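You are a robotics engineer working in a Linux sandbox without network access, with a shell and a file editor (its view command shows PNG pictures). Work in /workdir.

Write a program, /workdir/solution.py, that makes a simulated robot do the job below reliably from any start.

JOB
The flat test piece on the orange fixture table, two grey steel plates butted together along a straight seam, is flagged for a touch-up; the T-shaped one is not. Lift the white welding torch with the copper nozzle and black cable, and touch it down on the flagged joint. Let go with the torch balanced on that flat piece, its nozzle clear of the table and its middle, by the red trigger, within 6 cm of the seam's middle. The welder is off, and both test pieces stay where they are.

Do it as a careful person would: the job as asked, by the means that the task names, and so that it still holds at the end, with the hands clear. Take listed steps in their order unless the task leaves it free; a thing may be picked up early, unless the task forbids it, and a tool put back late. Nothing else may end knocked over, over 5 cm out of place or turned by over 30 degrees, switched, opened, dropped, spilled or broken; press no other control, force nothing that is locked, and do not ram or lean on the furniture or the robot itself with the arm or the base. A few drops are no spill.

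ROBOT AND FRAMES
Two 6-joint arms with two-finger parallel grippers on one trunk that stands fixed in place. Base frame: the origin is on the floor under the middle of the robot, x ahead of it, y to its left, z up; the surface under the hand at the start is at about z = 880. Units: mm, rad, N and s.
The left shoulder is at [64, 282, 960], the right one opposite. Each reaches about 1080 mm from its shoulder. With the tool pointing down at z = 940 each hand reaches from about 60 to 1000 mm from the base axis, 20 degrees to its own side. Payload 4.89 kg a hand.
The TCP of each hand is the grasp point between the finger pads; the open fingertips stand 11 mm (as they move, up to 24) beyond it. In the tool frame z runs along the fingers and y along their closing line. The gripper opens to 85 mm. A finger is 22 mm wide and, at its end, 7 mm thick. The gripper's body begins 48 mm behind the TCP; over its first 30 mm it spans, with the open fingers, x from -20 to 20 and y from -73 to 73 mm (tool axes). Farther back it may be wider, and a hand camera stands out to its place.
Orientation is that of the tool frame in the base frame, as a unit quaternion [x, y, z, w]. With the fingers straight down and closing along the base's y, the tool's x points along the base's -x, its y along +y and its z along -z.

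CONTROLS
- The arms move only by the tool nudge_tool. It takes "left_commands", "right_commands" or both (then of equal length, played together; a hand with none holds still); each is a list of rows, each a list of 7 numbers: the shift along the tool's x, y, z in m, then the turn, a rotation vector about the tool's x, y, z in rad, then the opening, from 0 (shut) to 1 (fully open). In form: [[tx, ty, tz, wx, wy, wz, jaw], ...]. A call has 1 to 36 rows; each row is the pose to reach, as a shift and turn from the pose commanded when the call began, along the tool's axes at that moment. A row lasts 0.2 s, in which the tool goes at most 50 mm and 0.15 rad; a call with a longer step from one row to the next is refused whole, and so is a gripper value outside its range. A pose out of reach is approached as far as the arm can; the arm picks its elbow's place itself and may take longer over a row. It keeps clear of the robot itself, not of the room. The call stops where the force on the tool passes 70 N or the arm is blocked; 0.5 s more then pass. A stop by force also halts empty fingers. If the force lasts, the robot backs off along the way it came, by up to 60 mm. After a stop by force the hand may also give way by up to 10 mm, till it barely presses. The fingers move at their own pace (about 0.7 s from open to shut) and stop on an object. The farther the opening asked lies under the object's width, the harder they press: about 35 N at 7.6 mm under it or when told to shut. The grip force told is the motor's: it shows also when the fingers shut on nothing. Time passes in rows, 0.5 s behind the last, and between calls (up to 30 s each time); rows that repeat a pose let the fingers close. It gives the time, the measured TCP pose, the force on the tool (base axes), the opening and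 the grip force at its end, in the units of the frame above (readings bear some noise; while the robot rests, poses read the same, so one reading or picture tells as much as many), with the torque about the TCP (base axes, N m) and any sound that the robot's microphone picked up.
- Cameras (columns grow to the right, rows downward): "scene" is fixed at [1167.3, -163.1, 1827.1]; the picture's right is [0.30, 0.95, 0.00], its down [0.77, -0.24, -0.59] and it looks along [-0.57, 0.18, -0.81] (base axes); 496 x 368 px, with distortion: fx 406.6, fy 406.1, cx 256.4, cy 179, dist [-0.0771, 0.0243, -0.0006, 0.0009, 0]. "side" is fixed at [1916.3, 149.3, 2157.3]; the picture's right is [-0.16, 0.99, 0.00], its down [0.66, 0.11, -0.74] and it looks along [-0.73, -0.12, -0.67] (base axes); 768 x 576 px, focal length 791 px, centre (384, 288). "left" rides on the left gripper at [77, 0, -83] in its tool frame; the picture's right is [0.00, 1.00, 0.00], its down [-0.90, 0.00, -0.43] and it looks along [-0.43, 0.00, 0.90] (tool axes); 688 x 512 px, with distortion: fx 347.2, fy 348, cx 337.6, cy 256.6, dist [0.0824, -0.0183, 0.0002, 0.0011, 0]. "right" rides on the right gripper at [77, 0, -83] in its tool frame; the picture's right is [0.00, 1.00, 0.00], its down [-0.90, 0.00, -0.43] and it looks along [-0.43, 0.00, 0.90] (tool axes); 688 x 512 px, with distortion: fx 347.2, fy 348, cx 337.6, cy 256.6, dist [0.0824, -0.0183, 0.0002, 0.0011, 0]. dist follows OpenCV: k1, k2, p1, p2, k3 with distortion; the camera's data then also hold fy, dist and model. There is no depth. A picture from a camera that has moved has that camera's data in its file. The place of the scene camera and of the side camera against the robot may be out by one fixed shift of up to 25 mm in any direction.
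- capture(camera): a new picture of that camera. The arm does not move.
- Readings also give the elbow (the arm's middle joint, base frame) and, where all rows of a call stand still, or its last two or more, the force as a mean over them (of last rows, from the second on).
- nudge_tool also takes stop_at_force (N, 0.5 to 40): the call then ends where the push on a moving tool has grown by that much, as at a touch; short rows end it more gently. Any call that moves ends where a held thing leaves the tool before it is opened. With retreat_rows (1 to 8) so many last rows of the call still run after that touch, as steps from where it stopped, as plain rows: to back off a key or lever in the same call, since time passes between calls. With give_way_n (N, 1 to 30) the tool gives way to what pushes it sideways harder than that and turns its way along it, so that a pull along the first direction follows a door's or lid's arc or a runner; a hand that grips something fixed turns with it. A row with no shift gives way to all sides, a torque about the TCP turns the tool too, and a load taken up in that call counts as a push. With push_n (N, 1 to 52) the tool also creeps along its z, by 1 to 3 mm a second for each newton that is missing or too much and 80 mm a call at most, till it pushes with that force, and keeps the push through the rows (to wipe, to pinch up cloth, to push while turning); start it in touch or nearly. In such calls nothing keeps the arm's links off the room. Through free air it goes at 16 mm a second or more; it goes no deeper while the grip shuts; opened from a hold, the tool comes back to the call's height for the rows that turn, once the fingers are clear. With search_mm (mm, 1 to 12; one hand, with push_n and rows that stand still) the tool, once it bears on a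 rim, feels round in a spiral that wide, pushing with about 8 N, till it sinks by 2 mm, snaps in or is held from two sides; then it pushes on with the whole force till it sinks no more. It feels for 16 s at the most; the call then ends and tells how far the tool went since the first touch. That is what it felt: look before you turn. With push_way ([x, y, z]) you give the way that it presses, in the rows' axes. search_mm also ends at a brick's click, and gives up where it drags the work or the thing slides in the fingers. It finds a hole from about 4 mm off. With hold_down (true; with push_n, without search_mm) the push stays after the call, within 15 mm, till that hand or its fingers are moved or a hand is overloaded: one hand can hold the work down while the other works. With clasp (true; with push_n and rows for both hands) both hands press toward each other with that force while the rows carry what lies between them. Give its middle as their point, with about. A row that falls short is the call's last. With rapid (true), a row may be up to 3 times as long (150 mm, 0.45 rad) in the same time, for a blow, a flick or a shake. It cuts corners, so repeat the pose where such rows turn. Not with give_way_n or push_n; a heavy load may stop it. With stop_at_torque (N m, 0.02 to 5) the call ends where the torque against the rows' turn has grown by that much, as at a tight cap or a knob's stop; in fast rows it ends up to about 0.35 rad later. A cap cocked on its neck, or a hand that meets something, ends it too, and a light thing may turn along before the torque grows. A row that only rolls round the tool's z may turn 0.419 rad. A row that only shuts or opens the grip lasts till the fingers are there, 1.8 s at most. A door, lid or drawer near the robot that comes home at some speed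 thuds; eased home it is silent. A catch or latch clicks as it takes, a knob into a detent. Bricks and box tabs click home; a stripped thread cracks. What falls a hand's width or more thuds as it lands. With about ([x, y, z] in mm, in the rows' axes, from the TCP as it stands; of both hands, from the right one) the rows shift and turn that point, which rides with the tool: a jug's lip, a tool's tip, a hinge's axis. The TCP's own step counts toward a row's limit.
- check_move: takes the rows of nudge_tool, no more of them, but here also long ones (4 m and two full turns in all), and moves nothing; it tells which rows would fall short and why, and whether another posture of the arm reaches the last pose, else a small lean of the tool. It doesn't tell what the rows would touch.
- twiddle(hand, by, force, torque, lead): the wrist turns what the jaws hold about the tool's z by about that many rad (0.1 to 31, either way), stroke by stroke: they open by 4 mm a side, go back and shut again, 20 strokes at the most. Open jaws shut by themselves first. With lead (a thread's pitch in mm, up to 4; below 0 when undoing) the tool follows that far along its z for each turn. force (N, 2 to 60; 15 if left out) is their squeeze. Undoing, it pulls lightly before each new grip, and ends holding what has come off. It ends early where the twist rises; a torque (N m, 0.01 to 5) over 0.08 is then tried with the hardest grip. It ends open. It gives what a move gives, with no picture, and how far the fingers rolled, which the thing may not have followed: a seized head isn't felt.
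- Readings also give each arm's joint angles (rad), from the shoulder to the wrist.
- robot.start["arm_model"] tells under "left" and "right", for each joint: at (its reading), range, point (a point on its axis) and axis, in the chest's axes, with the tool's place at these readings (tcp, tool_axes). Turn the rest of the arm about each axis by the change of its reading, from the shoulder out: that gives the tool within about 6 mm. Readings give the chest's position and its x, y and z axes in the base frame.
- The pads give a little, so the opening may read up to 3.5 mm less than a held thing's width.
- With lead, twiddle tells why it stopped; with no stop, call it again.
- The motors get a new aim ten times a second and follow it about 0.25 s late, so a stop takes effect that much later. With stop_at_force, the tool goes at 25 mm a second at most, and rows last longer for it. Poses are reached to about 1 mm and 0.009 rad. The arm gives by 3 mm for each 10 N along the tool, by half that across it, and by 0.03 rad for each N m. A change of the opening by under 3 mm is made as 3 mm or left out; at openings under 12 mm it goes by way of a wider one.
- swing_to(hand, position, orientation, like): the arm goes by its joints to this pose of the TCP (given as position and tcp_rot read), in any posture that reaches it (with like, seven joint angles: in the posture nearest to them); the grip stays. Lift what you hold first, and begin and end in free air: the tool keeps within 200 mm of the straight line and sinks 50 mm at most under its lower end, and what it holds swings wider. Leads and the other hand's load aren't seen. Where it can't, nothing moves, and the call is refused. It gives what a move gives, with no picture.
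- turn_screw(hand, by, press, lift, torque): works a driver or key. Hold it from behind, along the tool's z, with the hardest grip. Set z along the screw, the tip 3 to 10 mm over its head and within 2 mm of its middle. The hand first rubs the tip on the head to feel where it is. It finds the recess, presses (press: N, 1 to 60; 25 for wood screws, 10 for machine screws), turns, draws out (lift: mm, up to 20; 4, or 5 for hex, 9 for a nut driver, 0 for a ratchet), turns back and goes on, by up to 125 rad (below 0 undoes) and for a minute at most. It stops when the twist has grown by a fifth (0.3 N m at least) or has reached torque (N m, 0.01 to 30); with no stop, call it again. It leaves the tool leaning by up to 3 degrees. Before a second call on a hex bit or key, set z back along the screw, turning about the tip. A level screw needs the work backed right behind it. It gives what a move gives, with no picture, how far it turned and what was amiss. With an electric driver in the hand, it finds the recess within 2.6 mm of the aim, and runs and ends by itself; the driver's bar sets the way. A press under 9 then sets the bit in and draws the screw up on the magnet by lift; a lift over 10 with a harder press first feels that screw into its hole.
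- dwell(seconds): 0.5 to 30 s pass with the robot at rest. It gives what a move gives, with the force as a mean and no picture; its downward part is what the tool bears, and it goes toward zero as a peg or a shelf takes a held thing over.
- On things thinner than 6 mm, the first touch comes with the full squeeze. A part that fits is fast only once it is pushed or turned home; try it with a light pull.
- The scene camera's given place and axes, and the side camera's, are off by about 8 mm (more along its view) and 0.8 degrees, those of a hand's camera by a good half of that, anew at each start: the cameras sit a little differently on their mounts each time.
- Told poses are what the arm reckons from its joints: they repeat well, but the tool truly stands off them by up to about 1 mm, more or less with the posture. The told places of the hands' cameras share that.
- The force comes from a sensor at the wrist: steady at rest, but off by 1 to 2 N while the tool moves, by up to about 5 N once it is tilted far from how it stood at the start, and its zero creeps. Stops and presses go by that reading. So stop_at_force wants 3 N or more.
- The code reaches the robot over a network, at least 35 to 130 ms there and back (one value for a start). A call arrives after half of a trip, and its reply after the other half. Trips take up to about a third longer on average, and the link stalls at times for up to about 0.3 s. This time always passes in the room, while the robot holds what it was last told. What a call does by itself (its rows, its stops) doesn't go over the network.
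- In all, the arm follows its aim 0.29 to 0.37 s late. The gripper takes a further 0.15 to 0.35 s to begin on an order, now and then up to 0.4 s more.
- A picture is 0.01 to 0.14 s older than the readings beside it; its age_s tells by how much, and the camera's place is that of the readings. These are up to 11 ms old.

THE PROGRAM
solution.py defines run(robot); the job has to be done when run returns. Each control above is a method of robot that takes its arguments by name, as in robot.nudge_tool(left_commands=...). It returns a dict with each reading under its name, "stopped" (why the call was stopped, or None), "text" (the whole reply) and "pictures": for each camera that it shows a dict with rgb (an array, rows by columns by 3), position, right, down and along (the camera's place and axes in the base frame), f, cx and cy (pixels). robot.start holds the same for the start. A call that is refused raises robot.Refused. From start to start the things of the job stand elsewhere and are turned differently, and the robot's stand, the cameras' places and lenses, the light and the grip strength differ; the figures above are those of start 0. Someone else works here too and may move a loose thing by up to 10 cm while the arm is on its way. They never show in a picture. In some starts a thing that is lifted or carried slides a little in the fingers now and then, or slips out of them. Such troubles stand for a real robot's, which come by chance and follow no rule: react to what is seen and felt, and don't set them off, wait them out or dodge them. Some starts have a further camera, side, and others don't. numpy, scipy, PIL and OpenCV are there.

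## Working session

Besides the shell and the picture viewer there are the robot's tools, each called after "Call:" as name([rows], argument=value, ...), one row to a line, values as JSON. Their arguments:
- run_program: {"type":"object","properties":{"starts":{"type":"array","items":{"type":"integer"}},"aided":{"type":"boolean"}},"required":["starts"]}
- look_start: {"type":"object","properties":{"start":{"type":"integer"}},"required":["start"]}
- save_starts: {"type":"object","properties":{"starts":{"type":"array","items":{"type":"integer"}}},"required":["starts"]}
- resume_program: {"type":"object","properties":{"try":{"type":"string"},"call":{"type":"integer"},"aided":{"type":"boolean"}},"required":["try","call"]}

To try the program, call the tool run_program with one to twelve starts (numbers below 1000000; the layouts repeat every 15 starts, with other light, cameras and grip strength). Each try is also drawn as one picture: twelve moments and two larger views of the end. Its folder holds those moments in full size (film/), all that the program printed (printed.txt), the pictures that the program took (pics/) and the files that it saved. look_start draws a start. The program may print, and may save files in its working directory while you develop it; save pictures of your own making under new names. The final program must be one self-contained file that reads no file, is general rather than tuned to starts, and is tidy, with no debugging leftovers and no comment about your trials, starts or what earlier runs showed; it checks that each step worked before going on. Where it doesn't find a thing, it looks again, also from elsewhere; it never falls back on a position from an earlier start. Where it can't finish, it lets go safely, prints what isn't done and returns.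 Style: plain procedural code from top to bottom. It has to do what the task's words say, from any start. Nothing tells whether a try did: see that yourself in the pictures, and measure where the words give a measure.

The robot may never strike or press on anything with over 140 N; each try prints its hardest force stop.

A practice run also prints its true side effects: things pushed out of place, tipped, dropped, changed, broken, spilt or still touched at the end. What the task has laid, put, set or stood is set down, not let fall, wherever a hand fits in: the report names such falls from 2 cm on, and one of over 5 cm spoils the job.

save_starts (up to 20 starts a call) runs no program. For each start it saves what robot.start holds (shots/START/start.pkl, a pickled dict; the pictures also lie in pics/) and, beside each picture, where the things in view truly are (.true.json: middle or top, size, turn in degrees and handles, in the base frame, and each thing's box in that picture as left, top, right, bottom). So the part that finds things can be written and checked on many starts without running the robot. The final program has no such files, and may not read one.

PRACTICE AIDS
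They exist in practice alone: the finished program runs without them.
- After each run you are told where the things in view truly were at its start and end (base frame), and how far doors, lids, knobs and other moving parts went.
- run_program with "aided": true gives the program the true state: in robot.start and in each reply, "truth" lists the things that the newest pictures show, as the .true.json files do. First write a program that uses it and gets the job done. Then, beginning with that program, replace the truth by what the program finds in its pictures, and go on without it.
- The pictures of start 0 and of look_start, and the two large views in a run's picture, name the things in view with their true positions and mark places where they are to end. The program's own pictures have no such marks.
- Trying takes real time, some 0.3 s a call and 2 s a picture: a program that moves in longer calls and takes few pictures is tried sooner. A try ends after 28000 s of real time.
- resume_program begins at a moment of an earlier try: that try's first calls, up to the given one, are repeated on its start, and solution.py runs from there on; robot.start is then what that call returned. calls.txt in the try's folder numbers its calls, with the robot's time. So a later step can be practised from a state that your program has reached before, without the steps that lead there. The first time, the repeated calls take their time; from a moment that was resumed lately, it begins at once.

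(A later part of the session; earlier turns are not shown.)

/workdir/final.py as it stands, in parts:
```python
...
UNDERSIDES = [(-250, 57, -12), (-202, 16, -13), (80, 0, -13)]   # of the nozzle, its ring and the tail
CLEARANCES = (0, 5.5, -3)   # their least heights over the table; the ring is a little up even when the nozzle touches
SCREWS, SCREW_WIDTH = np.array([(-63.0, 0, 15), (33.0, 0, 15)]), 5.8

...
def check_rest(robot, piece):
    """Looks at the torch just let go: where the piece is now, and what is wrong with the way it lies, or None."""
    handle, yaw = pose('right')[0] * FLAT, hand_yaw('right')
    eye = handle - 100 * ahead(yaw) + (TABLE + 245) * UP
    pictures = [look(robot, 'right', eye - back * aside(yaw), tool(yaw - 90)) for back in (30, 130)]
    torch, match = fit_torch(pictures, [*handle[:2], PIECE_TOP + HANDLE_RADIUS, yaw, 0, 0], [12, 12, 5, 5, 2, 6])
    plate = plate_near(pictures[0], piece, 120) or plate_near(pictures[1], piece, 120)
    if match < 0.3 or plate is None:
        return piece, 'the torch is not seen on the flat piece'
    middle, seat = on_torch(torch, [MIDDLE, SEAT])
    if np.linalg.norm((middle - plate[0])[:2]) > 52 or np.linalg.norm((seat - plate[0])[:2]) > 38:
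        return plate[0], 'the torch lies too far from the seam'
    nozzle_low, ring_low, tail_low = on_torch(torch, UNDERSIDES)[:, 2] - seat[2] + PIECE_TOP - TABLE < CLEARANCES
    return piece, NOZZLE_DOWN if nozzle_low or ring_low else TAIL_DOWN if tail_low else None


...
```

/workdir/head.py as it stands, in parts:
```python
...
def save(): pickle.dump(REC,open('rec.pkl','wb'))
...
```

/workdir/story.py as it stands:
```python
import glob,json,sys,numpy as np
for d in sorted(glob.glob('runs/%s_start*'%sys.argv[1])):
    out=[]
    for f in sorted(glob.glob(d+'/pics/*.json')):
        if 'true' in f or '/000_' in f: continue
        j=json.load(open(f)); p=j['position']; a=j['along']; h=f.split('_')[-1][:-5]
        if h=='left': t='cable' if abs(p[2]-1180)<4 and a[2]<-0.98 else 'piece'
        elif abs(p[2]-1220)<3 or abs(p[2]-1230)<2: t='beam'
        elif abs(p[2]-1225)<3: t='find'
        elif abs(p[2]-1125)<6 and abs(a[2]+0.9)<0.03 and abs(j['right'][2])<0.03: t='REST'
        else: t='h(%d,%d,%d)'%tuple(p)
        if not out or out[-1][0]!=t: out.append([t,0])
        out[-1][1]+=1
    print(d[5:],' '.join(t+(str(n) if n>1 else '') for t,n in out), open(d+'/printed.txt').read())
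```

Call:
run_program(starts=[169,184,124,109], aided=true)

```text
start 169: the program ran to its end; ended at 127 s after 66 calls; force stops 0; side effects: none; picture: runs/072_start169/film.png
truly, at the start (base frame, mm): welding torch middle [819.0, -263.0, 896.0], turned -50.0 degrees; butt joint test piece middle [398.0, -45.0, 884.0], turned -132.0 degrees; toggle clamp arm middle [581.0, -485.0, 1013.0], turned to -0.1 degrees (shut -3.0, open 78.0); clamp piston rod middle [490.0, -485.0, 968.0], slid to -0.1 (shut -4.0, open 50.0); steel beam workpiece middle [671.0, 165.0, 925.0], turned -90.0 degrees; side pusher pad middle [757.0, -565.0, 930.0], slid to 1.0 (shut -22.0, open 3.0); welding torch nozzle middle [784.0, -403.0, 896.0], turned -50.0 degrees; clamp piston rod middle [840.0, -485.0, 968.0], slid to -0.1 (shut -4.0, open 50.0); T-joint test piece middle [445.0, 340.0, 902.0], turned -90.0 degrees; side pusher pad middle [715.0, -698.0, 930.0], slid to 0.9 (shut -22.0, open 3.0); toggle clamp arm middle [931.0, -485.0, 1013.0], turned to -0.1 degrees (shut -3.0, open 78.0); side pusher pad middle [757.0, -85.0, 930.0], slid to 1.0 (shut -22.0, open 3.0); welding torch trigger middle [830.0, -225.0, 896.0], slid to -0.0 (shut 0.0, open 4.0); clamp valve lever middle [259.0, -356.0, 848.0], turned to 50.0 degrees (shut -50.0, open 50.0); end pusher pad middle [637.0, -765.0, 929.0], slid to 0.8 (shut -22.0, open 3.0); end pusher valve lever middle [259.0, -549.0, 848.0], turned to -50.0 degrees (shut -50.0, open 50.0)
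truly, at the end (base frame, mm): welding torch middle [378.0, -15.0, 903.0], turned -73.0 degrees; butt joint test piece middle [398.0, -45.0, 884.0], turned -132.0 degrees; welding torch trigger middle [402.0, 16.0, 904.0], slid to -0.0 (shut 0.0, open 4.0); welding torch nozzle middle [290.0, -130.0, 901.0], turned -73.0 degrees; side pusher valve lever middle [259.0, -201.0, 848.0], turned to 50.0 degrees (shut -50.0, open 50.0); side pusher pad middle [757.0, 375.0, 930.0], slid to 1.0 (shut -22.0, open 3.0); clamp valve lever middle [259.0, -356.0, 848.0], turned to 50.0 degrees (shut -50.0, open 50.0); steel beam workpiece middle [671.0, 165.0, 925.0], turned -90.0 degrees; T-joint test piece middle [445.0, 340.0, 902.0], turned -90.0 degrees
truly, parts that move: toggle clamp arm turns from -3 (shut) to 78 (open) degrees: -0.1 at the start, -0.1 to -0.1 on the way, -0.1 at the end; clamp piston rod slides from -4 (shut) to 50 (open) mm: -0.1 at the start, -0.1 to -0.1 on the way, -0.1 at the end; side pusher pad slides from -22 (shut) to 3 (open) mm: 1 at the start, 0.9 to 1 on the way, 1 at the end; toggle clamp arm turns from -3 (shut) to 78 (open) degrees: -0.1 at the start, -0.1 to -0.1 on the way, -0.1 at the end; welding torch trigger slides from 0 (shut) to 4 (open) mm: -0 at the start, -0 to -0 on the way, -0 at the end; clamp valve lever turns from -50 (shut) to 50 (open) degrees: 50 at the start, 50 to 50 on the way, 50 at the end; end pusher pad slides from -22 (shut) to 3 (open) mm: 0.8 at the start, 0.8 to 0.8 on the way, 0.8 at the end; end pusher valve lever turns from -50 (shut) to 50 (open) degrees: -50 at the start, -50 to -50 on the way, -50 at the end

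start 184: the program ran to its end; ended at 125 s after 67 calls; force stops 0; side effects: none; picture: runs/072_start184/film.png
truly, at the start (base frame, mm): welding torch middle [819.0, -263.0, 896.0], turned -50.0 degrees; butt joint test piece middle [398.0, -45.0, 884.0], turned -132.0 degrees; toggle clamp arm middle [580.0, -485.0, 1013.0], turned to -0.1 degrees (shut -3.0, open 78.0); clamp piston rod middle [490.0, -485.0, 968.0], slid to -0.1 (shut -4.0, open 50.0); steel beam workpiece middle [672.0, 165.0, 925.0], turned -90.0 degrees; side pusher pad middle [757.0, -565.0, 930.0], slid to 1.0 (shut -22.0, open 3.0); clamp piston rod middle [840.0, -485.0, 968.0], slid to -0.1 (shut -4.0, open 50.0); side pusher pad middle [715.0, -698.0, 930.0], slid to 0.9 (shut -22.0, open 3.0); welding torch nozzle middle [784.0, -403.0, 896.0], turned -50.0 degrees; side pusher pad middle [757.0, -85.0, 930.0], slid to 1.0 (shut -22.0, open 3.0); end pusher pad middle [637.0, -765.0, 929.0], slid to 0.8 (shut -22.0, open 3.0); toggle clamp arm middle [930.0, -485.0, 1013.0], turned to -0.1 degrees (shut -3.0, open 78.0); T-joint test piece middle [445.0, 340.0, 902.0], turned -90.0 degrees; welding torch trigger middle [830.0, -225.0, 896.0], slid to -0.0 (shut 0.0, open 4.0); side pusher pad middle [757.0, 375.0, 930.0], slid to 1.0 (shut -22.0, open 3.0); end pusher valve lever middle [259.0, -549.0, 848.0], turned to -50.0 degrees (shut -50.0, open 50.0)
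truly, at the end (base frame, mm): welding torch middle [389.0, -19.0, 905.0], turned -67.0 degrees; butt joint test piece middle [398.0, -45.0, 884.0], turned -132.0 degrees; toggle clamp arm middle [581.0, 745.0, 1013.0], turned to -0.1 degrees (shut -3.0, open 78.0); welding torch nozzle middle [314.0, -142.0, 909.0], turned -67.0 degrees; welding torch trigger middle [410.0, 15.0, 904.0], slid to -0.0 (shut 0.0, open 4.0); clamp piston rod middle [490.0, 745.0, 968.0], slid to -0.1 (shut -4.0, open 50.0); side pusher valve lever middle [259.0, -201.0, 848.0], turned to 50.0 degrees (shut -50.0, open 50.0); clamp piston rod middle [840.0, 745.0, 968.0], slid to -0.1 (shut -4.0, open 50.0); side pusher pad middle [757.0, 820.0, 930.0], slid to 1.0 (shut -22.0, open 3.0); side pusher pad middle [757.0, 375.0, 930.0], slid to 1.0 (shut -22.0, open 3.0); clamp valve lever middle [259.0, -356.0, 848.0], turned to 50.0 degrees (shut -50.0, open 50.0); steel beam workpiece middle [672.0, 165.0, 925.0], turned -90.0 degrees; T-joint test piece middle [445.0, 340.0, 902.0], turned -90.0 degrees
truly, parts that move: toggle clamp arm turns from -3 (shut) to 78 (open) degrees: -0.1 at the start, -0.1 to -0.1 on the way, -0.1 at the end; clamp piston rod slides from -4 (shut) to 50 (open) mm: -0.1 at the start, -0.1 to -0.1 on the way, -0.1 at the end; side pusher pad slides from -22 (shut) to 3 (open) mm: 1 at the start, 0.9 to 1 on the way, 1 at the end; end pusher pad slides from -22 (shut) to 3 (open) mm: 0.8 at the start, 0.8 to 0.8 on the way, 0.8 at the end; toggle clamp arm turns from -3 (shut) to 78 (open) degrees: -0.1 at the start, -0.1 to -0.1 on the way, -0.1 at the end; welding torch trigger slides from 0 (shut) to 4 (open) mm: -0 at the start, -0 to -0 on the way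, -0 at the end; end pusher valve lever turns from -50 (shut) to 50 (open) degrees: -50 at the start, -50 to -50 on the way, -50 at the end; side pusher valve lever turns from -50 (shut) to 50 (open) degrees: 50 at the start, 50 to 50 on the way, 50 at the end

start 124: the program ran to its end; ended at 133 s after 67 calls; force stops 0; side effects: none; picture: runs/072_start124/film.png
truly, at the start (base frame, mm): welding torch middle [819.0, -263.0, 896.0], turned -50.0 degrees; butt joint test piece middle [398.0, -45.0, 884.0], turned -132.0 degrees; toggle clamp arm middle [580.0, -485.0, 1013.0], turned to -0.1 degrees (shut -3.0, open 78.0); steel beam workpiece middle [672.0, 165.0, 925.0], turned -90.0 degrees; clamp piston rod middle [490.0, -485.0, 968.0], slid to -0.1 (shut -4.0, open 50.0); T-joint test piece middle [445.0, 340.0, 902.0], turned -90.0 degrees; welding torch nozzle middle [784.0, -403.0, 896.0], turned -50.0 degrees; side pusher pad middle [757.0, -85.0, 930.0], slid to 1.0 (shut -22.0, open 3.0); welding torch trigger middle [830.0, -225.0, 896.0], slid to -0.0 (shut 0.0, open 4.0); clamp piston rod middle [840.0, -485.0, 968.0], slid to -0.1 (shut -4.0, open 50.0); side pusher pad middle [757.0, -565.0, 930.0], slid to 1.0 (shut -22.0, open 3.0); side pusher pad middle [757.0, 375.0, 930.0], slid to 1.0 (shut -22.0, open 3.0); clamp valve lever middle [259.0, -356.0, 848.0], turned to 50.0 degrees (shut -50.0, open 50.0); side pusher valve lever middle [259.0, -201.0, 848.0], turned to 50.0 degrees (shut -50.0, open 50.0); toggle clamp arm middle [930.0, -485.0, 1013.0], turned to -0.1 degrees (shut -3.0, open 78.0); end pusher valve lever middle [259.0, -549.0, 848.0], turned to -50.0 degrees (shut -50.0, open 50.0)
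truly, at the end (base frame, mm): welding torch middle [392.0, -15.0, 905.0], turned -67.0 degrees; butt joint test piece middle [398.0, -45.0, 884.0], turned -132.0 degrees; toggle clamp arm middle [581.0, 745.0, 1013.0], turned to -0.1 degrees (shut -3.0, open 78.0); welding torch nozzle middle [317.0, -138.0, 908.0], turned -67.0 degrees; welding torch trigger middle [414.0, 19.0, 904.0], slid to -0.0 (shut 0.0, open 4.0); clamp piston rod middle [490.0, 745.0, 968.0], slid to -0.1 (shut -4.0, open 50.0); side pusher valve lever middle [259.0, -201.0, 848.0], turned to 50.0 degrees (shut -50.0, open 50.0); side pusher pad middle [757.0, 820.0, 930.0], slid to 1.0 (shut -22.0, open 3.0); side pusher pad middle [757.0, 375.0, 930.0], slid to 1.0 (shut -22.0, open 3.0); clamp valve lever middle [259.0, -356.0, 848.0], turned to 50.0 degrees (shut -50.0, open 50.0); steel beam workpiece middle [672.0, 165.0, 925.0], turned -90.0 degrees; T-joint test piece middle [445.0, 340.0, 902.0], turned -90.0 degrees
truly, parts that move: toggle clamp arm turns from -3 (shut) to 78 (open) degrees: -0.1 at the start, -0.1 to -0.1 on the way, -0.1 at the end; clamp piston rod slides from -4 (shut) to 50 (open) mm: -0.1 at the start, -0.1 to -0.1 on the way, -0.1 at the end; side pusher pad slides from -22 (shut) to 3 (open) mm: 1 at the start, 0.9 to 1 on the way, 1 at the end; welding torch trigger slides from 0 (shut) to 4 (open) mm: -0 at the start, -0 to -0 on the way, -0 at the end; clamp valve lever turns from -50 (shut) to 50 (open) degrees: 50 at the start, 50 to 50 on the way, 50 at the end; side pusher valve lever turns from -50 (shut) to 50 (open) degrees: 50 at the start, 50 to 50 on the way, 50 at the end; toggle clamp arm turns from -3 (shut) to 78 (open) degrees: -0.1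 at the start, -0.1 to -0.1 on the way, -0.1 at the end; end pusher valve lever turns from -50 (shut) to 50 (open) degrees: -50 at the start, -50 to -50 on the way, -50 at the end

start 109: the program ran to its end; ended at 322 s after 178 calls; force stops 0; side effects: none; picture: runs/072_start109/film.png
truly, at the start (base frame, mm): welding torch middle [819.0, -263.0, 896.0], turned -50.0 degrees; butt joint test piece middle [398.0, -45.0, 884.0], turned -132.0 degrees; clamp piston rod middle [490.0, -485.0, 968.0], slid to -0.1 (shut -4.0, open 50.0); toggle clamp arm middle [581.0, -485.0, 1013.0], turned to -0.1 degrees (shut -3.0, open 78.0); steel beam workpiece middle [671.0, 165.0, 925.0], turned -90.0 degrees; clamp valve lever middle [259.0, -356.0, 848.0], turned to 50.0 degrees (shut -50.0, open 50.0); T-joint test piece middle [445.0, 340.0, 902.0], turned -90.0 degrees; side pusher pad middle [757.0, -85.0, 930.0], slid to 1.0 (shut -22.0, open 3.0); side pusher valve lever middle [259.0, -201.0, 848.0], turned to 50.0 degrees (shut -50.0, open 50.0); end pusher valve lever middle [259.0, -549.0, 848.0], turned to -50.0 degrees (shut -50.0, open 50.0); welding torch nozzle middle [784.0, -403.0, 896.0], turned -50.0 degrees; side pusher pad middle [757.0, 375.0, 930.0], slid to 1.0 (shut -22.0, open 3.0); side pusher pad middle [757.0, -565.0, 930.0], slid to 1.0 (shut -22.0, open 3.0); clamp piston rod middle [840.0, -485.0, 968.0], slid to -0.1 (shut -4.0, open 50.0)
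truly, at the end (base frame, mm): welding torch middle [378.0, -26.0, 905.0], turned -65.0 degrees; butt joint test piece middle [398.0, -45.0, 884.0], turned -132.0 degrees; toggle clamp arm middle [581.0, 745.0, 1013.0], turned to -0.1 degrees (shut -3.0, open 78.0); welding torch nozzle middle [308.0, -152.0, 914.0], turned -65.0 degrees; welding torch trigger middle [399.0, 8.0, 902.0], slid to -0.0 (shut 0.0, open 4.0); clamp piston rod middle [490.0, 745.0, 968.0], slid to -0.1 (shut -4.0, open 50.0); side pusher valve lever middle [259.0, -201.0, 848.0], turned to 50.0 degrees (shut -50.0, open 50.0); side pusher pad middle [757.0, 375.0, 930.0], slid to 1.0 (shut -22.0, open 3.0); clamp valve lever middle [259.0, -356.0, 848.0], turned to 50.0 degrees (shut -50.0, open 50.0); steel beam workpiece middle [671.0, 165.0, 925.0], turned -90.0 degrees; T-joint test piece middle [445.0, 340.0, 902.0], turned -90.0 degrees
truly, parts that move: clamp piston rod slides from -4 (shut) to 50 (open) mm: -0.1 at the start, -0.1 to -0.1 on the way, -0.1 at the end; toggle clamp arm turns from -3 (shut) to 78 (open) degrees: -0.1 at the start, -0.1 to -0.1 on the way, -0.1 at the end; clamp valve lever turns from -50 (shut) to 50 (open) degrees: 50 at the start, 50 to 50 on the way, 50 at the end; side pusher pad slides from -22 (shut) to 3 (open) mm: 1 at the start, 0.9 to 1 on the way, 1 at the end; side pusher valve lever turns from -50 (shut) to 50 (open) degrees: 50 at the start, 50 to 50 on the way, 50 at the end; end pusher valve lever turns from -50 (shut) to 50 (open) degrees: -50 at the start, -50 to -50 on the way, -50 at the end; toggle clamp arm turns from -3 (shut) to 78 (open) degrees: -0.1 at the start, -0.1 to -0.1 on the way, -0.1 at the end; welding torch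 trigger slides from 0 (shut) to 4 (open) mm: -0 at the start, -0 to -0 on the way, -0 at the end
```

```bash
cd /workdir; for d in runs/072_*; do echo == $d; grep -E '^(fault|rest|press|free|aside)' $d/log.txt | cut -c1-190 | head -20; done
```

```text
== runs/072_start109
press  c31 t56 R 682,35,993 w36 F 1.7,1.6,11.0 T 684,35,967 ypr 32.3,-0.8,4.0 clr 84 nz 973 s-2 sag26 g43
aside  c35 t63 T 683,35,966 ypr 32.0,-0.9,2.3 clr 82 nz 971
fault draw_back the torch slid in the fingers 681,34,1045 599,620,1202
fault draw_back a move was stopped in row 5 (right hand): the held thing left the tool 692,22,1010 600,620,1200
press  c91 t160 R 444,35,920 w36 F 2.8,8.3,17.0 L 859,342,987 w14 F 21.4,3.8,19.0 T 448,41,903 ypr 67.1,-2.9,7.5 clr 33 nz 920 s-8 sag16 g43 d 30
free   c103 t187 T 458,48,904 ypr 63.1,-0.8,-0.0 clr 17 nz 907 d 34
rest 453,51,894,64,-2,-0 0.64 clr 19,16,5 the torch lies too far from the seam
fault pick_up a move was stopped in row 6 (right hand): the held thing left the tool 453,46,982 600,620,1200
press  c160 t286 R 438,34,918 w36 F 0.9,7.2,13.9 L 858,338,982 w17 F 18.6,6.8,10.9 T 440,38,902 ypr 68.1,-4.9,9.2 clr 43 nz 928 s-6 sag15 g43 d 32
free   c172 t313 T 441,38,903 ypr 64.9,-4.3,-8.6 clr 23 nz 914 d 31
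rest 435,41,899,66,-5,1 0.64 clr 27,22,-1 None
== runs/072_start124
press  c49 t94 R 445,39,918 w36 F 4.9,6.8,9.8 L 860,343,991 w17 F 22.4,9.7,23.1 T 444,36,905 ypr 67.7,-0.9,8.0 clr 27 nz 914 s3 sag13 g28 d 27
free   c61 t124 T 457,47,903 ypr 63.0,-1.3,-0.0 clr 19 nz 908 d 34
rest 456,49,897,63,-3,-1 0.65 clr 22,19,2 None
== runs/072_start169
press  c49 t92 R 439,37,916 w36 F 3.5,7.0,8.5 L 850,346,996 w22 F 12.7,6.7,35.1 T 439,34,904 ypr 68.9,-2.3,8.6 clr 32 nz 919 s2 sag12 g30 d 29
free   c60 t118 T 448,40,906 ypr 57.2,0.8,-2.3 clr 10 nz 901 d 38
rest 448,46,912,58,1,-9 0.60 clr 2,8,13 None
== runs/072_start184
press  c49 t89 R 443,37,917 w36 F 4.2,5.8,11.6 L 859,338,986 w16 F 15.7,5.4,14.1 T 443,35,904 ypr 67.2,-2.3,8.6 clr 32 nz 919 s1 sag13 g31 d 29
free   c61 t116 T 453,43,903 ypr 63.1,-1.4,0.6 clr 20 nz 909 d 31
rest 454,43,894,63,-3,12 0.64 clr 34,22,2 None
```

```bash
cd /workdir; sed -i 's/np.linalg.norm((seat - plate\[0\])\[:2\]) > 38/np.linalg.norm((seat - plate[0])[:2]) > 42/' final.py; grep -n "> 42" final.py; ls runs/072_start169 runs/072_start169/pics | tail -30
```

```text
555:    if np.linalg.norm((middle - plate[0])[:2]) > 52 or np.linalg.norm((seat - plate[0])[:2]) > 42:
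020_right.json
020_right.png
026_right.json
026_right.png
030_scene.json
030_scene.png
031_right.json
031_right.png
033_scene.json
033_scene.png
035_left.json
035_left.png
038_left.json
038_left.png
040_left.json
040_left.png
043_left.json
043_left.png
050_scene.json
050_scene.png
051_right.json
051_right.png
063_scene.json
063_scene.png
077_scene.json
077_scene.png
079_right.json
079_right.png
081_right.json
081_right.png
```

```bash
cd /workdir; python3 - <<'E'
from PIL import Image
a=Image.open('runs/072_start169/pics/079_right.png'); b=Image.open('runs/072_start169/pics/081_right.png')
w=Image.new('RGB',(1376,512)); w.paste(a,(0,0)); w.paste(b,(688,0)); w.save('pics/l4_end.png')
E
```

```text
(no output)
```

View /workdir/pics/l4_end.png

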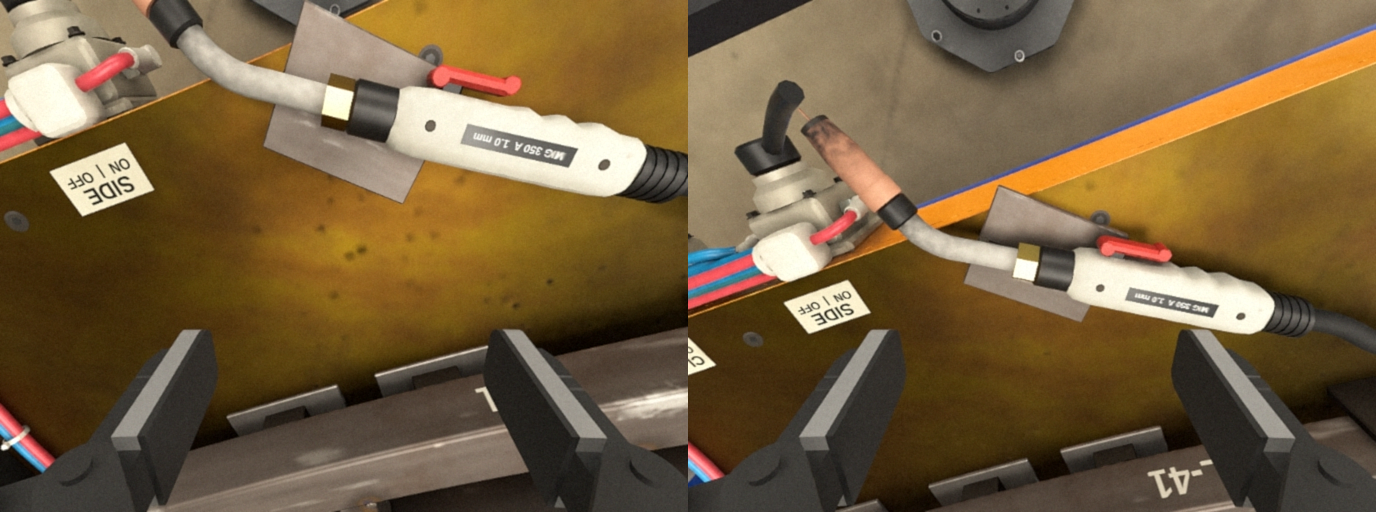

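```bash
cd /workdir; python3 - <<'E'
s=open('final.py').read()
a="CLEARANCES = (0, 5.5, -3)   # their least heights over the table; the ring is a little up even when the nozzle touches\n"
b="CLEARANCES = (0, 5.5, -3)   # their least heights as seen; the ring is a little up even when the nozzle touches\n"
assert a in s
open('final.py','w').write(s.replace(a,b))
E
awk 'length>120' final.py; cp final.py solution.py; cp final.py final_v6.py; python3 -c "import solution"; python3 -m pyflakes solution.py 2>/dev/null
```

```text
(no output)
```

Call:
run_program(starts=[185,186,187,188,189,190,191,192])

```text
start 185: the program ran to its end; ended at 120 s after 58 calls; force stops 0; side effects: none; picture: runs/073_start185/film.png
truly, at the start (base frame, mm): welding torch middle [869.0, -214.0, 896.0], turned -50.0 degrees; butt joint test piece middle [550.0, 171.0, 884.0], turned -162.0 degrees; steel beam workpiece middle [722.0, 215.0, 925.0], turned -90.0 degrees; T-joint test piece middle [495.0, 390.0, 902.0], turned -90.0 degrees; toggle clamp arm middle [630.0, -435.0, 1013.0], turned to -0.1 degrees (shut -3.0, open 78.0); clamp piston rod middle [540.0, -435.0, 968.0], slid to -0.1 (shut -4.0, open 50.0); side pusher pad middle [807.0, 425.0, 930.0], slid to 1.0 (shut -22.0, open 3.0); side pusher pad middle [807.0, -35.0, 930.0], slid to 1.0 (shut -22.0, open 3.0); clamp valve lever middle [309.0, -306.0, 848.0], turned to 50.0 degrees (shut -50.0, open 50.0); side pusher valve lever middle [309.0, -151.0, 848.0], turned to 50.0 degrees (shut -50.0, open 50.0)
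truly, at the end (base frame, mm): welding torch middle [534.0, 167.0, 904.0], turned -49.0 degrees; butt joint test piece middle [550.0, 171.0, 884.0], turned -162.0 degrees; welding torch trigger middle [544.0, 206.0, 904.0], slid to -0.0 (shut 0.0, open 4.0); welding torch nozzle middle [502.0, 27.0, 900.0], turned -49.0 degrees; toggle clamp arm middle [631.0, 795.0, 1013.0], turned to -0.1 degrees (shut -3.0, open 78.0); steel beam workpiece middle [722.0, 215.0, 925.0], turned -90.0 degrees; clamp piston rod middle [540.0, 795.0, 968.0], slid to -0.1 (shut -4.0, open 50.0); T-joint test piece middle [495.0, 390.0, 902.0], turned -90.0 degrees; side pusher pad middle [807.0, 425.0, 930.0], slid to 1.0 (shut -22.0, open 3.0); side pusher pad middle [807.0, -35.0, 930.0], slid to 1.0 (shut -22.0, open 3.0); side pusher valve lever middle [309.0, -151.0, 848.0], turned to 50.0 degrees (shut -50.0, open 50.0)
truly, parts that move: toggle clamp arm turns from -3 (shut) to 78 (open) degrees: -0.1 at the start, -0.1 to -0.1 on the way, -0.1 at the end; clamp piston rod slides from -4 (shut) to 50 (open) mm: -0.1 at the start, -0.1 to -0.1 on the way, -0.1 at the end; side pusher pad slides from -22 (shut) to 3 (open) mm: 1 at the start, 0.9 to 1 on the way, 1 at the end; clamp valve lever turns from -50 (shut) to 50 (open) degrees: 50 at the start, 50 to 50 on the way, 50 at the end; side pusher valve lever turns from -50 (shut) to 50 (open) degrees: 50 at the start, 50 to 50 on the way, 50 at the end; toggle clamp arm turns from -3 (shut) to 78 (open) degrees: -0.1 at the start, -0.1 to -0.1 on the way, -0.1 at the end; toggle clamp arm turns from -3 (shut) to 78 (open) degrees: -0.1 at the start, -0.1 to -0.1 on the way, -0.1 at the end; welding torch trigger slides from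 0 (shut) to 4 (open) mm: -0 at the start, -0 to -0 on the way, -0 at the end

start 186: the program ran to its end; ended at 183 s after 99 calls; force stops 0; side effects: none; picture: runs/073_start186/film.png
truly, at the start (base frame, mm): welding torch middle [869.0, -214.0, 896.0], turned -50.0 degrees; butt joint test piece middle [590.0, 234.0, 884.0], turned -169.0 degrees; steel beam workpiece middle [722.0, 215.0, 925.0], turned -90.0 degrees; clamp piston rod middle [540.0, -435.0, 968.0], slid to -0.1 (shut -4.0, open 50.0); toggle clamp arm middle [630.0, -435.0, 1013.0], turned to -0.1 degrees (shut -3.0, open 78.0); T-joint test piece middle [495.0, 390.0, 902.0], turned -90.0 degrees; side pusher pad middle [807.0, 425.0, 930.0], slid to 1.0 (shut -22.0, open 3.0); side pusher valve lever middle [309.0, -151.0, 848.0], turned to 50.0 degrees (shut -50.0, open 50.0); clamp valve lever middle [309.0, -306.0, 848.0], turned to 50.0 degrees (shut -50.0, open 50.0); side pusher pad middle [807.0, -35.0, 930.0], slid to 1.0 (shut -22.0, open 3.0); welding torch nozzle middle [834.0, -353.0, 896.0], turned -50.0 degrees; welding torch trigger middle [880.0, -175.0, 896.0], slid to -0.0 (shut 0.0, open 4.0); end pusher valve lever middle [309.0, -499.0, 848.0], turned to -50.0 degrees (shut -50.0, open 50.0)
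truly, at the end (base frame, mm): welding torch middle [569.0, 226.0, 903.0], turned -41.0 degrees; butt joint test piece middle [590.0, 234.0, 884.0], turned -169.0 degrees; welding torch trigger middle [574.0, 265.0, 905.0], slid to -0.0 (shut 0.0, open 4.0); welding torch nozzle middle [556.0, 82.0, 899.0], turned -41.0 degrees; toggle clamp arm middle [631.0, 795.0, 1013.0], turned to -0.1 degrees (shut -3.0, open 78.0); steel beam workpiece middle [722.0, 215.0, 925.0], turned -90.0 degrees; T-joint test piece middle [495.0, 390.0, 902.0], turned -90.0 degrees; clamp piston rod middle [540.0, 795.0, 968.0], slid to -0.1 (shut -4.0, open 50.0); side pusher pad middle [807.0, 425.0, 930.0], slid to 1.0 (shut -22.0, open 3.0); side pusher pad middle [807.0, -35.0, 930.0], slid to 1.0 (shut -22.0, open 3.0)
truly, parts that move: clamp piston rod slides from -4 (shut) to 50 (open) mm: -0.1 at the start, -0.1 to -0.1 on the way, -0.1 at the end; toggle clamp arm turns from -3 (shut) to 78 (open) degrees: -0.1 at the start, -0.1 to -0.1 on the way, -0.1 at the end; side pusher pad slides from -22 (shut) to 3 (open) mm: 1 at the start, 0.9 to 1 on the way, 1 at the end; side pusher valve lever turns from -50 (shut) to 50 (open) degrees: 50 at the start, 50 to 50 on the way, 50 at the end; clamp valve lever turns from -50 (shut) to 50 (open) degrees: 50 at the start, 50 to 50 on the way, 50 at the end; welding torch trigger slides from 0 (shut) to 4 (open) mm: -0 at the start, -0 to -0 on the way, -0 at the end; end pusher valve lever turns from -50 (shut) to 50 (open) degrees: -50 at the start, -50 to -50 on the way, -50 at the end; toggle clamp arm turns from -3 (shut) to 78 (open) degrees: -0.1 at the start, -0.1 to -0.1 on the way, -0.1 at the end

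start 187: the program ran to its end; ended at 117 s after 57 calls; force stops 0; side effects: none; picture: runs/073_start187/film.png
truly, at the start (base frame, mm): welding torch middle [869.0, -164.0, 896.0], turned -50.0 degrees; butt joint test piece middle [562.0, 271.0, 884.0], turned -100.0 degrees; toggle clamp arm middle [631.0, -385.0, 1013.0], turned to -0.1 degrees (shut -3.0, open 78.0); clamp piston rod middle [540.0, -385.0, 968.0], slid to -0.1 (shut -4.0, open 50.0); steel beam workpiece middle [722.0, 265.0, 925.0], turned -90.0 degrees; T-joint test piece middle [495.0, 440.0, 902.0], turned -90.0 degrees; welding torch nozzle middle [834.0, -303.0, 896.0], turned -50.0 degrees; side pusher pad middle [807.0, 15.0, 930.0], slid to 1.0 (shut -22.0, open 3.0); welding torch trigger middle [880.0, -125.0, 896.0], slid to -0.0 (shut 0.0, open 4.0); clamp piston rod middle [890.0, -385.0, 968.0], slid to -0.1 (shut -4.0, open 50.0); side pusher pad middle [807.0, -465.0, 930.0], slid to 1.0 (shut -22.0, open 3.0); clamp valve lever middle [309.0, -256.0, 848.0], turned to 50.0 degrees (shut -50.0, open 50.0); side pusher valve lever middle [309.0, -101.0, 848.0], turned to 50.0 degrees (shut -50.0, open 50.0); toggle clamp arm middle [981.0, -385.0, 1013.0], turned to -0.1 degrees (shut -3.0, open 78.0); side pusher pad middle [807.0, 475.0, 930.0], slid to 1.0 (shut -22.0, open 3.0)
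truly, at the end (base frame, mm): welding torch middle [539.0, 272.0, 904.0], turned -47.0 degrees; butt joint test piece middle [562.0, 271.0, 884.0], turned -100.0 degrees; welding torch trigger middle [548.0, 310.0, 905.0], slid to -0.0 (shut 0.0, open 4.0); welding torch nozzle middle [512.0, 130.0, 899.0], turned -47.0 degrees; steel beam workpiece middle [722.0, 265.0, 925.0], turned -90.0 degrees; T-joint test piece middle [495.0, 440.0, 902.0], turned -90.0 degrees; toggle clamp arm middle [631.0, 845.0, 1013.0], turned to -0.1 degrees (shut -3.0, open 78.0); clamp piston rod middle [540.0, 845.0, 968.0], slid to -0.1 (shut -4.0, open 50.0); side pusher pad middle [807.0, 475.0, 930.0], slid to 1.0 (shut -22.0, open 3.0); clamp piston rod middle [890.0, 845.0, 968.0], slid to -0.1 (shut -4.0, open 50.0); side pusher pad middle [807.0, 15.0, 930.0], slid to 1.0 (shut -22.0, open 3.0)
truly, parts that move: toggle clamp arm turns from -3 (shut) to 78 (open) degrees: -0.1 at the start, -0.1 to -0.1 on the way, -0.1 at the end; clamp piston rod slides from -4 (shut) to 50 (open) mm: -0.1 at the start, -0.1 to -0.1 on the way, -0.1 at the end; side pusher pad slides from -22 (shut) to 3 (open) mm: 1 at the start, 0.8 to 1 on the way, 1 at the end; welding torch trigger slides from 0 (shut) to 4 (open) mm: -0 at the start, -0 to -0 on the way, -0 at the end; clamp valve lever turns from -50 (shut) to 50 (open) degrees: 50 at the start, 50 to 50 on the way, 50 at the end; side pusher valve lever turns from -50 (shut) to 50 (open) degrees: 50 at the start, 50 to 50 on the way, 50 at the end; toggle clamp arm turns from -3 (shut) to 78 (open) degrees: -0.1 at the start, -0.1 to -0.1 on the way, -0.1 at the end; end pusher pad slides from -22 (shut) to 3 (open) mm: 0.8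 at the start, 0.8 to 0.8 on the way, 0.8 at the end

start 188: the program ran to its end; ended at 122 s after 58 calls; force stops 0; side effects: none; picture: runs/073_start188/film.png
truly, at the start (base frame, mm): welding torch middle [869.0, -264.0, 896.0], turned -50.0 degrees; butt joint test piece middle [471.0, 11.0, 884.0], turned 36.0 degrees; toggle clamp arm middle [630.0, -485.0, 1013.0], turned to -0.1 degrees (shut -3.0, open 78.0); clamp piston rod middle [540.0, -485.0, 968.0], slid to -0.1 (shut -4.0, open 50.0); steel beam workpiece middle [722.0, 165.0, 925.0], turned -90.0 degrees; T-joint test piece middle [495.0, 340.0, 902.0], turned -90.0 degrees; clamp valve lever middle [309.0, -356.0, 848.0], turned to 50.0 degrees (shut -50.0, open 50.0); side pusher valve lever middle [309.0, -201.0, 848.0], turned to 50.0 degrees (shut -50.0, open 50.0); welding torch nozzle middle [834.0, -403.0, 896.0], turned -50.0 degrees; side pusher pad middle [807.0, -85.0, 930.0], slid to 1.0 (shut -22.0, open 3.0); side pusher pad middle [807.0, -565.0, 930.0], slid to 1.0 (shut -22.0, open 3.0)
truly, at the end (base frame, mm): welding torch middle [453.0, 26.0, 904.0], turned -65.0 degrees; butt joint test piece middle [471.0, 11.0, 884.0], turned 36.0 degrees; welding torch trigger middle [473.0, 60.0, 904.0], slid to -0.0 (shut 0.0, open 4.0); toggle clamp arm middle [631.0, 745.0, 1013.0], turned to -0.1 degrees (shut -3.0, open 78.0); welding torch nozzle middle [383.0, -100.0, 904.0], turned -65.0 degrees; clamp piston rod middle [540.0, 745.0, 968.0], slid to -0.1 (shut -4.0, open 50.0); side pusher valve lever middle [309.0, -201.0, 848.0], turned to 50.0 degrees (shut -50.0, open 50.0); steel beam workpiece middle [722.0, 165.0, 925.0],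 turned -90.0 degrees; T-joint test piece middle [495.0, 340.0, 902.0], turned -90.0 degrees; side pusher pad middle [807.0, 375.0, 930.0], slid to 1.0 (shut -22.0, open 3.0)
truly, parts that move: toggle clamp arm turns from -3 (shut) to 78 (open) degrees: -0.1 at the start, -0.1 to -0.1 on the way, -0.1 at the end; clamp piston rod slides from -4 (shut) to 50 (open) mm: -0.1 at the start, -0.1 to -0.1 on the way, -0.1 at the end; clamp valve lever turns from -50 (shut) to 50 (open) degrees: 50 at the start, 50 to 50 on the way, 50 at the end; side pusher valve lever turns from -50 (shut) to 50 (open) degrees: 50 at the start, 50 to 50 on the way, 50 at the end; side pusher pad slides from -22 (shut) to 3 (open) mm: 1 at the start, 0.9 to 1 on the way, 1 at the end; toggle clamp arm turns from -3 (shut) to 78 (open) degrees: -0.1 at the start, -0.1 to -0.1 on the way, -0.1 at the end; toggle clamp arm turns from -3 (shut) to 78 (open) degrees: -0.1 at the start, -0.1 to -0.1 on the way, -0.1 at the end; welding torch trigger slides from 0 (shut) to 4 (open) mm: -0 at the start, -0 to -0 on the way, -0 at the end

start 189: the program ran to its end; ended at 147 s after 71 calls; force stops 0; side effects: none; picture: runs/073_start189/film.png
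truly, at the start (base frame, mm): welding torch middle [819.0, -213.0, 896.0], turned -50.0 degrees; butt joint test piece middle [517.0, 48.0, 884.0], turned 79.0 degrees; toggle clamp arm middle [580.0, -435.0, 1013.0], turned to -0.1 degrees (shut -3.0, open 78.0); clamp piston rod middle [490.0, -435.0, 968.0], slid to -0.1 (shut -4.0, open 50.0); steel beam workpiece middle [672.0, 215.0, 925.0], turned -90.0 degrees; welding torch nozzle middle [784.0, -353.0, 896.0], turned -50.0 degrees; side pusher pad middle [757.0, -515.0, 930.0], slid to 1.0 (shut -22.0, open 3.0); clamp piston rod middle [840.0, -435.0, 968.0], slid to -0.1 (shut -4.0, open 50.0); T-joint test piece middle [445.0, 390.0, 902.0], turned -90.0 degrees; welding torch trigger middle [830.0, -175.0, 896.0], slid to -0.0 (shut 0.0, open 4.0); side pusher pad middle [757.0, -35.0, 930.0], slid to 1.0 (shut -22.0, open 3.0); clamp valve lever middle [259.0, -306.0, 848.0], turned to 50.0 degrees (shut -50.0, open 50.0); toggle clamp arm middle [930.0, -435.0, 1013.0], turned to -0.1 degrees (shut -3.0, open 78.0); side pusher pad middle [715.0, -648.0, 930.0], slid to 0.9 (shut -22.0, open 3.0); side pusher pad middle [757.0, 425.0, 930.0], slid to 1.0 (shut -22.0, open 3.0); side pusher valve lever middle [259.0, -151.0, 848.0], turned to 50.0 degrees (shut -50.0, open 50.0)
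truly, at the end (base frame, mm): welding torch middle [499.0, 47.0, 904.0], turned -47.0 degrees; butt joint test piece middle [517.0, 48.0, 884.0], turned 79.0 degrees; welding torch trigger middle [508.0, 86.0, 904.0], slid to -0.0 (shut 0.0, open 4.0); welding torch nozzle middle [471.0, -94.0, 904.0], turned -47.0 degrees; steel beam workpiece middle [672.0, 215.0, 925.0], turned -90.0 degrees; side pusher pad middle [757.0, 425.0, 930.0], slid to 1.0 (shut -22.0, open 3.0); side pusher pad middle [757.0, -35.0, 930.0], slid to 1.0 (shut -22.0, open 3.0); side pusher valve lever middle [259.0, -151.0, 848.0], turned to 50.0 degrees (shut -50.0, open 50.0); T-joint test piece middle [445.0, 390.0, 902.0], turned -90.0 degrees
truly, parts that move: toggle clamp arm turns from -3 (shut) to 78 (open) degrees: -0.1 at the start, -0.1 to -0.1 on the way, -0.1 at the end; clamp piston rod slides from -4 (shut) to 50 (open) mm: -0.1 at the start, -0.1 to -0.1 on the way, -0.1 at the end; side pusher pad slides from -22 (shut) to 3 (open) mm: 1 at the start, 0.9 to 1 on the way, 1 at the end; welding torch trigger slides from 0 (shut) to 4 (open) mm: -0 at the start, -0 to -0 on the way, -0 at the end; clamp valve lever turns from -50 (shut) to 50 (open) degrees: 50 at the start, 50 to 50 on the way, 50 at the end; toggle clamp arm turns from -3 (shut) to 78 (open) degrees: -0.1 at the start, -0.1 to -0.1 on the way, -0.1 at the end; side pusher valve lever turns from -50 (shut) to 50 (open) degrees: 50 at the start, 50 to 50 on the way, 50 at the end; end pusher pad slides from -22 (shut) to 3 (open) mm: 0.8 at the start, 0.8 to 0.8 on the way, 0.8 at the end

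start 190: the program ran to its end; ended at 126 s after 61 calls; force stops 0; side effects: none; picture: runs/073_start190/film.png
truly, at the start (base frame, mm): welding torch middle [869.0, -164.0, 896.0], turned -50.0 degrees; butt joint test piece middle [536.0, 279.0, 884.0], turned 3.0 degrees; steel beam workpiece middle [722.0, 265.0, 925.0], turned -90.0 degrees; toggle clamp arm middle [631.0, -385.0, 1013.0], turned to -0.1 degrees (shut -3.0, open 78.0); clamp piston rod middle [540.0, -385.0, 968.0], slid to -0.1 (shut -4.0, open 50.0); side pusher pad middle [807.0, 475.0, 930.0], slid to 1.0 (shut -22.0, open 3.0); T-joint test piece middle [495.0, 440.0, 902.0], turned -90.0 degrees; clamp valve lever middle [309.0, -256.0, 848.0], turned to 50.0 degrees (shut -50.0, open 50.0); side pusher valve lever middle [309.0, -101.0, 848.0], turned to 50.0 degrees (shut -50.0, open 50.0); side pusher pad middle [807.0, 15.0, 930.0], slid to 1.0 (shut -22.0, open 3.0); welding torch nozzle middle [834.0, -303.0, 896.0], turned -50.0 degrees; welding torch trigger middle [880.0, -125.0, 896.0], slid to -0.0 (shut 0.0, open 4.0); end pusher valve lever middle [309.0, -449.0, 848.0], turned to -50.0 degrees (shut -50.0, open 50.0); clamp piston rod middle [890.0, -385.0, 968.0], slid to -0.1 (shut -4.0, open 50.0); steel beam workpiece middle [1072.0, 265.0, 925.0], turned -90.0 degrees
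truly, at the end (base frame, mm): welding torch middle [520.0, 281.0, 904.0], turned -51.0 degrees; butt joint test piece middle [536.0, 279.0, 884.0], turned 3.0 degrees; welding torch trigger middle [531.0, 319.0, 905.0], slid to -0.0 (shut 0.0, open 4.0); welding torch nozzle middle [482.0, 142.0, 899.0], turned -51.0 degrees; T-joint test piece middle [495.0, 440.0, 902.0], turned -90.0 degrees; toggle clamp arm middle [631.0, 845.0, 1013.0], turned to -0.1 degrees (shut -3.0, open 78.0); steel beam workpiece middle [722.0, 265.0, 925.0], turned -90.0 degrees; clamp piston rod middle [540.0, 845.0, 968.0], slid to -0.1 (shut -4.0, open 50.0); side pusher pad middle [807.0, 475.0, 930.0], slid to 1.0 (shut -22.0, open 3.0); clamp piston rod middle [890.0, 845.0, 968.0], slid to -0.1 (shut -4.0, open 50.0)
truly, parts that move: toggle clamp arm turns from -3 (shut) to 78 (open) degrees: -0.1 at the start, -0.1 to -0.1 on the way, -0.1 at the end; clamp piston rod slides from -4 (shut) to 50 (open) mm: -0.1 at the start, -0.1 to -0.1 on the way, -0.1 at the end; side pusher pad slides from -22 (shut) to 3 (open) mm: 1 at the start, 0.8 to 1 on the way, 1 at the end; clamp valve lever turns from -50 (shut) to 50 (open) degrees: 50 at the start, 50 to 50 on the way, 50 at the end; side pusher valve lever turns from -50 (shut) to 50 (open) degrees: 50 at the start, 50 to 50 on the way, 50 at the end; welding torch trigger slides from 0 (shut) to 4 (open) mm: -0 at the start, -0 to -0 on the way, -0 at the end; end pusher valve lever turns from -50 (shut) to 50 (open) degrees: -50 at the start, -50 to -50 on the way, -50 at the end; toggle clamp arm turns from -3 (shut) to 78 (open) degrees: -0.1 at the start, -0.1 to -0.1 on the way, -0.1 at the end

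start 191: the program ran to its end; ended at 439 s after 254 calls; force stops 0; side effects: none; picture: runs/073_start191/film.png
truly, at the start (base frame, mm): welding torch middle [869.0, -263.0, 896.0], turned -50.0 degrees; butt joint test piece middle [472.0, 115.0, 884.0], turned 58.0 degrees; clamp piston rod middle [540.0, -485.0, 968.0], slid to -0.1 (shut -4.0, open 50.0); toggle clamp arm middle [631.0, -485.0, 1013.0], turned to -0.1 degrees (shut -3.0, open 78.0); steel beam workpiece middle [721.0, 165.0, 925.0], turned -90.0 degrees; T-joint test piece middle [495.0, 340.0, 902.0], turned -90.0 degrees; clamp valve lever middle [309.0, -356.0, 848.0], turned to 50.0 degrees (shut -50.0, open 50.0); side pusher valve lever middle [309.0, -201.0, 848.0], turned to 50.0 degrees (shut -50.0, open 50.0); side pusher pad middle [807.0, -85.0, 930.0], slid to 1.0 (shut -22.0, open 3.0); end pusher valve lever middle [309.0, -549.0, 848.0], turned to -50.0 degrees (shut -50.0, open 50.0); welding torch nozzle middle [834.0, -403.0, 896.0], turned -50.0 degrees; side pusher pad middle [807.0, -565.0, 930.0], slid to 1.0 (shut -22.0, open 3.0)
truly, at the end (base frame, mm): welding torch middle [454.0, 122.0, 903.0], turned -66.0 degrees; butt joint test piece middle [472.0, 115.0, 884.0], turned 58.0 degrees; welding torch trigger middle [475.0, 156.0, 905.0], slid to -0.0 (shut 0.0, open 4.0); welding torch nozzle middle [381.0, -2.0, 897.0], turned -66.0 degrees; T-joint test piece middle [495.0, 340.0, 902.0], turned -90.0 degrees; steel beam workpiece middle [721.0, 166.0, 925.0], turned -90.0 degrees; side pusher valve lever middle [309.0, -201.0, 848.0], turned to 50.0 degrees (shut -50.0, open 50.0)
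truly, parts that move: clamp piston rod slides from -4 (shut) to 50 (open) mm: -0.1 at the start, -0.1 to -0.1 on the way, -0.1 at the end; toggle clamp arm turns from -3 (shut) to 78 (open) degrees: -0.1 at the start, -0.1 to -0.1 on the way, -0.1 at the end; clamp valve lever turns from -50 (shut) to 50 (open) degrees: 50 at the start, 50 to 50 on the way, 50 at the end; side pusher valve lever turns from -50 (shut) to 50 (open) degrees: 50 at the start, 50 to 50 on the way, 50 at the end; side pusher pad slides from -22 (shut) to 3 (open) mm: 1 at the start, 0.9 to 1 on the way, 1 at the end; end pusher valve lever turns from -50 (shut) to 50 (open) degrees: -50 at the start, -50 to -50 on the way, -50 at the end; toggle clamp arm turns from -3 (shut) to 78 (open) degrees: -0.1 at the start, -0.1 to -0.1 on the way, -0.1 at the end; toggle clamp arm turns from -3 (shut) to 78 (open) degrees: -0.1 at the start, -0.1 to -0.1 on the way, -0.1 at the end

start 192: the program ran to its end; ended at 124 s after 59 calls; force stops 0; side effects: none; picture: runs/073_start192/film.png
truly, at the start (base frame, mm): welding torch middle [919.0, -214.0, 896.0], turned -50.0 degrees; butt joint test piece middle [526.0, 29.0, 884.0], turned -143.0 degrees; clamp piston rod middle [590.0, -435.0, 968.0], slid to -0.1 (shut -4.0, open 50.0); toggle clamp arm middle [680.0, -435.0, 1013.0], turned to -0.1 degrees (shut -3.0, open 78.0); steel beam workpiece middle [772.0, 215.0, 925.0], turned -90.0 degrees; T-joint test piece middle [545.0, 390.0, 902.0], turned -90.0 degrees; clamp valve lever middle [359.0, -306.0, 848.0], turned to 50.0 degrees (shut -50.0, open 50.0); side pusher valve lever middle [359.0, -151.0, 848.0], turned to 50.0 degrees (shut -50.0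, open 50.0); end pusher valve lever middle [359.0, -499.0, 848.0], turned to -50.0 degrees (shut -50.0, open 50.0)
truly, at the end (base frame, mm): welding torch middle [509.0, 40.0, 904.0], turned -65.0 degrees; butt joint test piece middle [526.0, 29.0, 884.0], turned -143.0 degrees; welding torch trigger middle [529.0, 75.0, 905.0], slid to -0.0 (shut 0.0, open 4.0); welding torch nozzle middle [439.0, -86.0, 902.0], turned -65.0 degrees; side pusher valve lever middle [359.0, -151.0, 848.0], turned to 50.0 degrees (shut -50.0, open 50.0); T-joint test piece middle [545.0, 390.0, 902.0], turned -90.0 degrees; steel beam workpiece middle [772.0, 215.0, 925.0], turned -90.0 degrees; clamp valve lever middle [359.0, -306.0, 848.0], turned to 50.0 degrees (shut -50.0, open 50.0); side pusher pad middle [857.0, -35.0, 930.0], slid to 1.0 (shut -22.0, open 3.0)
truly, parts that move: clamp piston rod slides from -4 (shut) to 50 (open) mm: -0.1 at the start, -0.1 to -0.1 on the way, -0.1 at the end; toggle clamp arm turns from -3 (shut) to 78 (open) degrees: -0.1 at the start, -0.1 to -0.1 on the way, -0.1 at the end; clamp valve lever turns from -50 (shut) to 50 (open) degrees: 50 at the start, 50 to 50 on the way, 50 at the end; side pusher valve lever turns from -50 (shut) to 50 (open) degrees: 50 at the start, 50 to 50 on the way, 50 at the end; end pusher valve lever turns from -50 (shut) to 50 (open) degrees: -50 at the start, -50 to -50 on the way, -50 at the end; toggle clamp arm turns from -3 (shut) to 78 (open) degrees: -0.1 at the start, -0.1 to -0.1 on the way, -0.1 at the end; toggle clamp arm turns from -3 (shut) to 78 (open) degrees: -0.1 at the start, -0.1 to -0.1 on the way, -0.1 at the end; side pusher pad slides from -22 (shut) to 3 (open) mm: 1 at the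 start, 0.9 to 1 on the way, 1 at the end
```

```bash
cd /workdir; python3 story.py 073
```

```text
073_start185 beam piece3 find2 h(858,-275,1096) h(886,-226,961) h(647,-37,1064) piece3 h(520,250,1061) REST2 
073_start186 beam piece3 find2 h(862,-272,1095) h(888,-224,959) find2 h(880,-273,1098) h(905,-228,955) h(663,-37,1065) find2 h(593,-19,1166) h(651,-10,1031) h(670,-36,1066) piece3 h(544,301,1059) REST2 
073_start187 beam piece3 find2 h(860,-232,1095) h(888,-184,959) h(649,-37,1066) piece3 h(514,318,1060) h(533,248,1119) REST 
073_start188 beam piece3 find2 h(859,-328,1095) h(888,-282,957) h(650,-38,1067) piece3 h(446,115,1061) REST2 
073_start189 beam piece3 find2 h(813,-280,1096) h(840,-232,959) find2 h(833,-283,1095) h(859,-233,960) h(608,-38,1068) piece3 h(495,146,1060) REST2 
073_start190 beam piece3 find beam h(855,-227,1095) h(882,-179,962) h(637,-37,1066) piece3 h(491,325,1060) REST2 
073_start191 h(829,-427,1214) piece3 beam2 h(866,-315,1090) h(893,-271,954) beam2 h(876,-307,1091) h(903,-263,952) h(662,-35,1060) beam2 h(605,-16,1161) h(661,-12,1026) h(685,-34,1062) beam2 h(607,-13,1165) h(662,-11,1024) h(686,-34,1062) beam2 h(606,-14,1165) h(660,-12,1025) h(683,-33,1062) beam2 h(606,-14,1162) h(659,-11,1025) h(686,-34,1062) beam2 h(608,-14,1164) h(662,-12,1024) h(687,-34,1062) beam2 h(607,-13,1164) h(660,-11,1024) h(686,-34,1062) beam2 h(605,-13,1160) h(660,-10,1026) h(685,-34,1061) piece3 h(439,213,1054) REST h(361,143,1118) 
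073_start192 beam piece3 find2 h(913,-277,1096) h(941,-230,960) h(700,-36,1066) piece3 h(501,132,1059) REST2 
```

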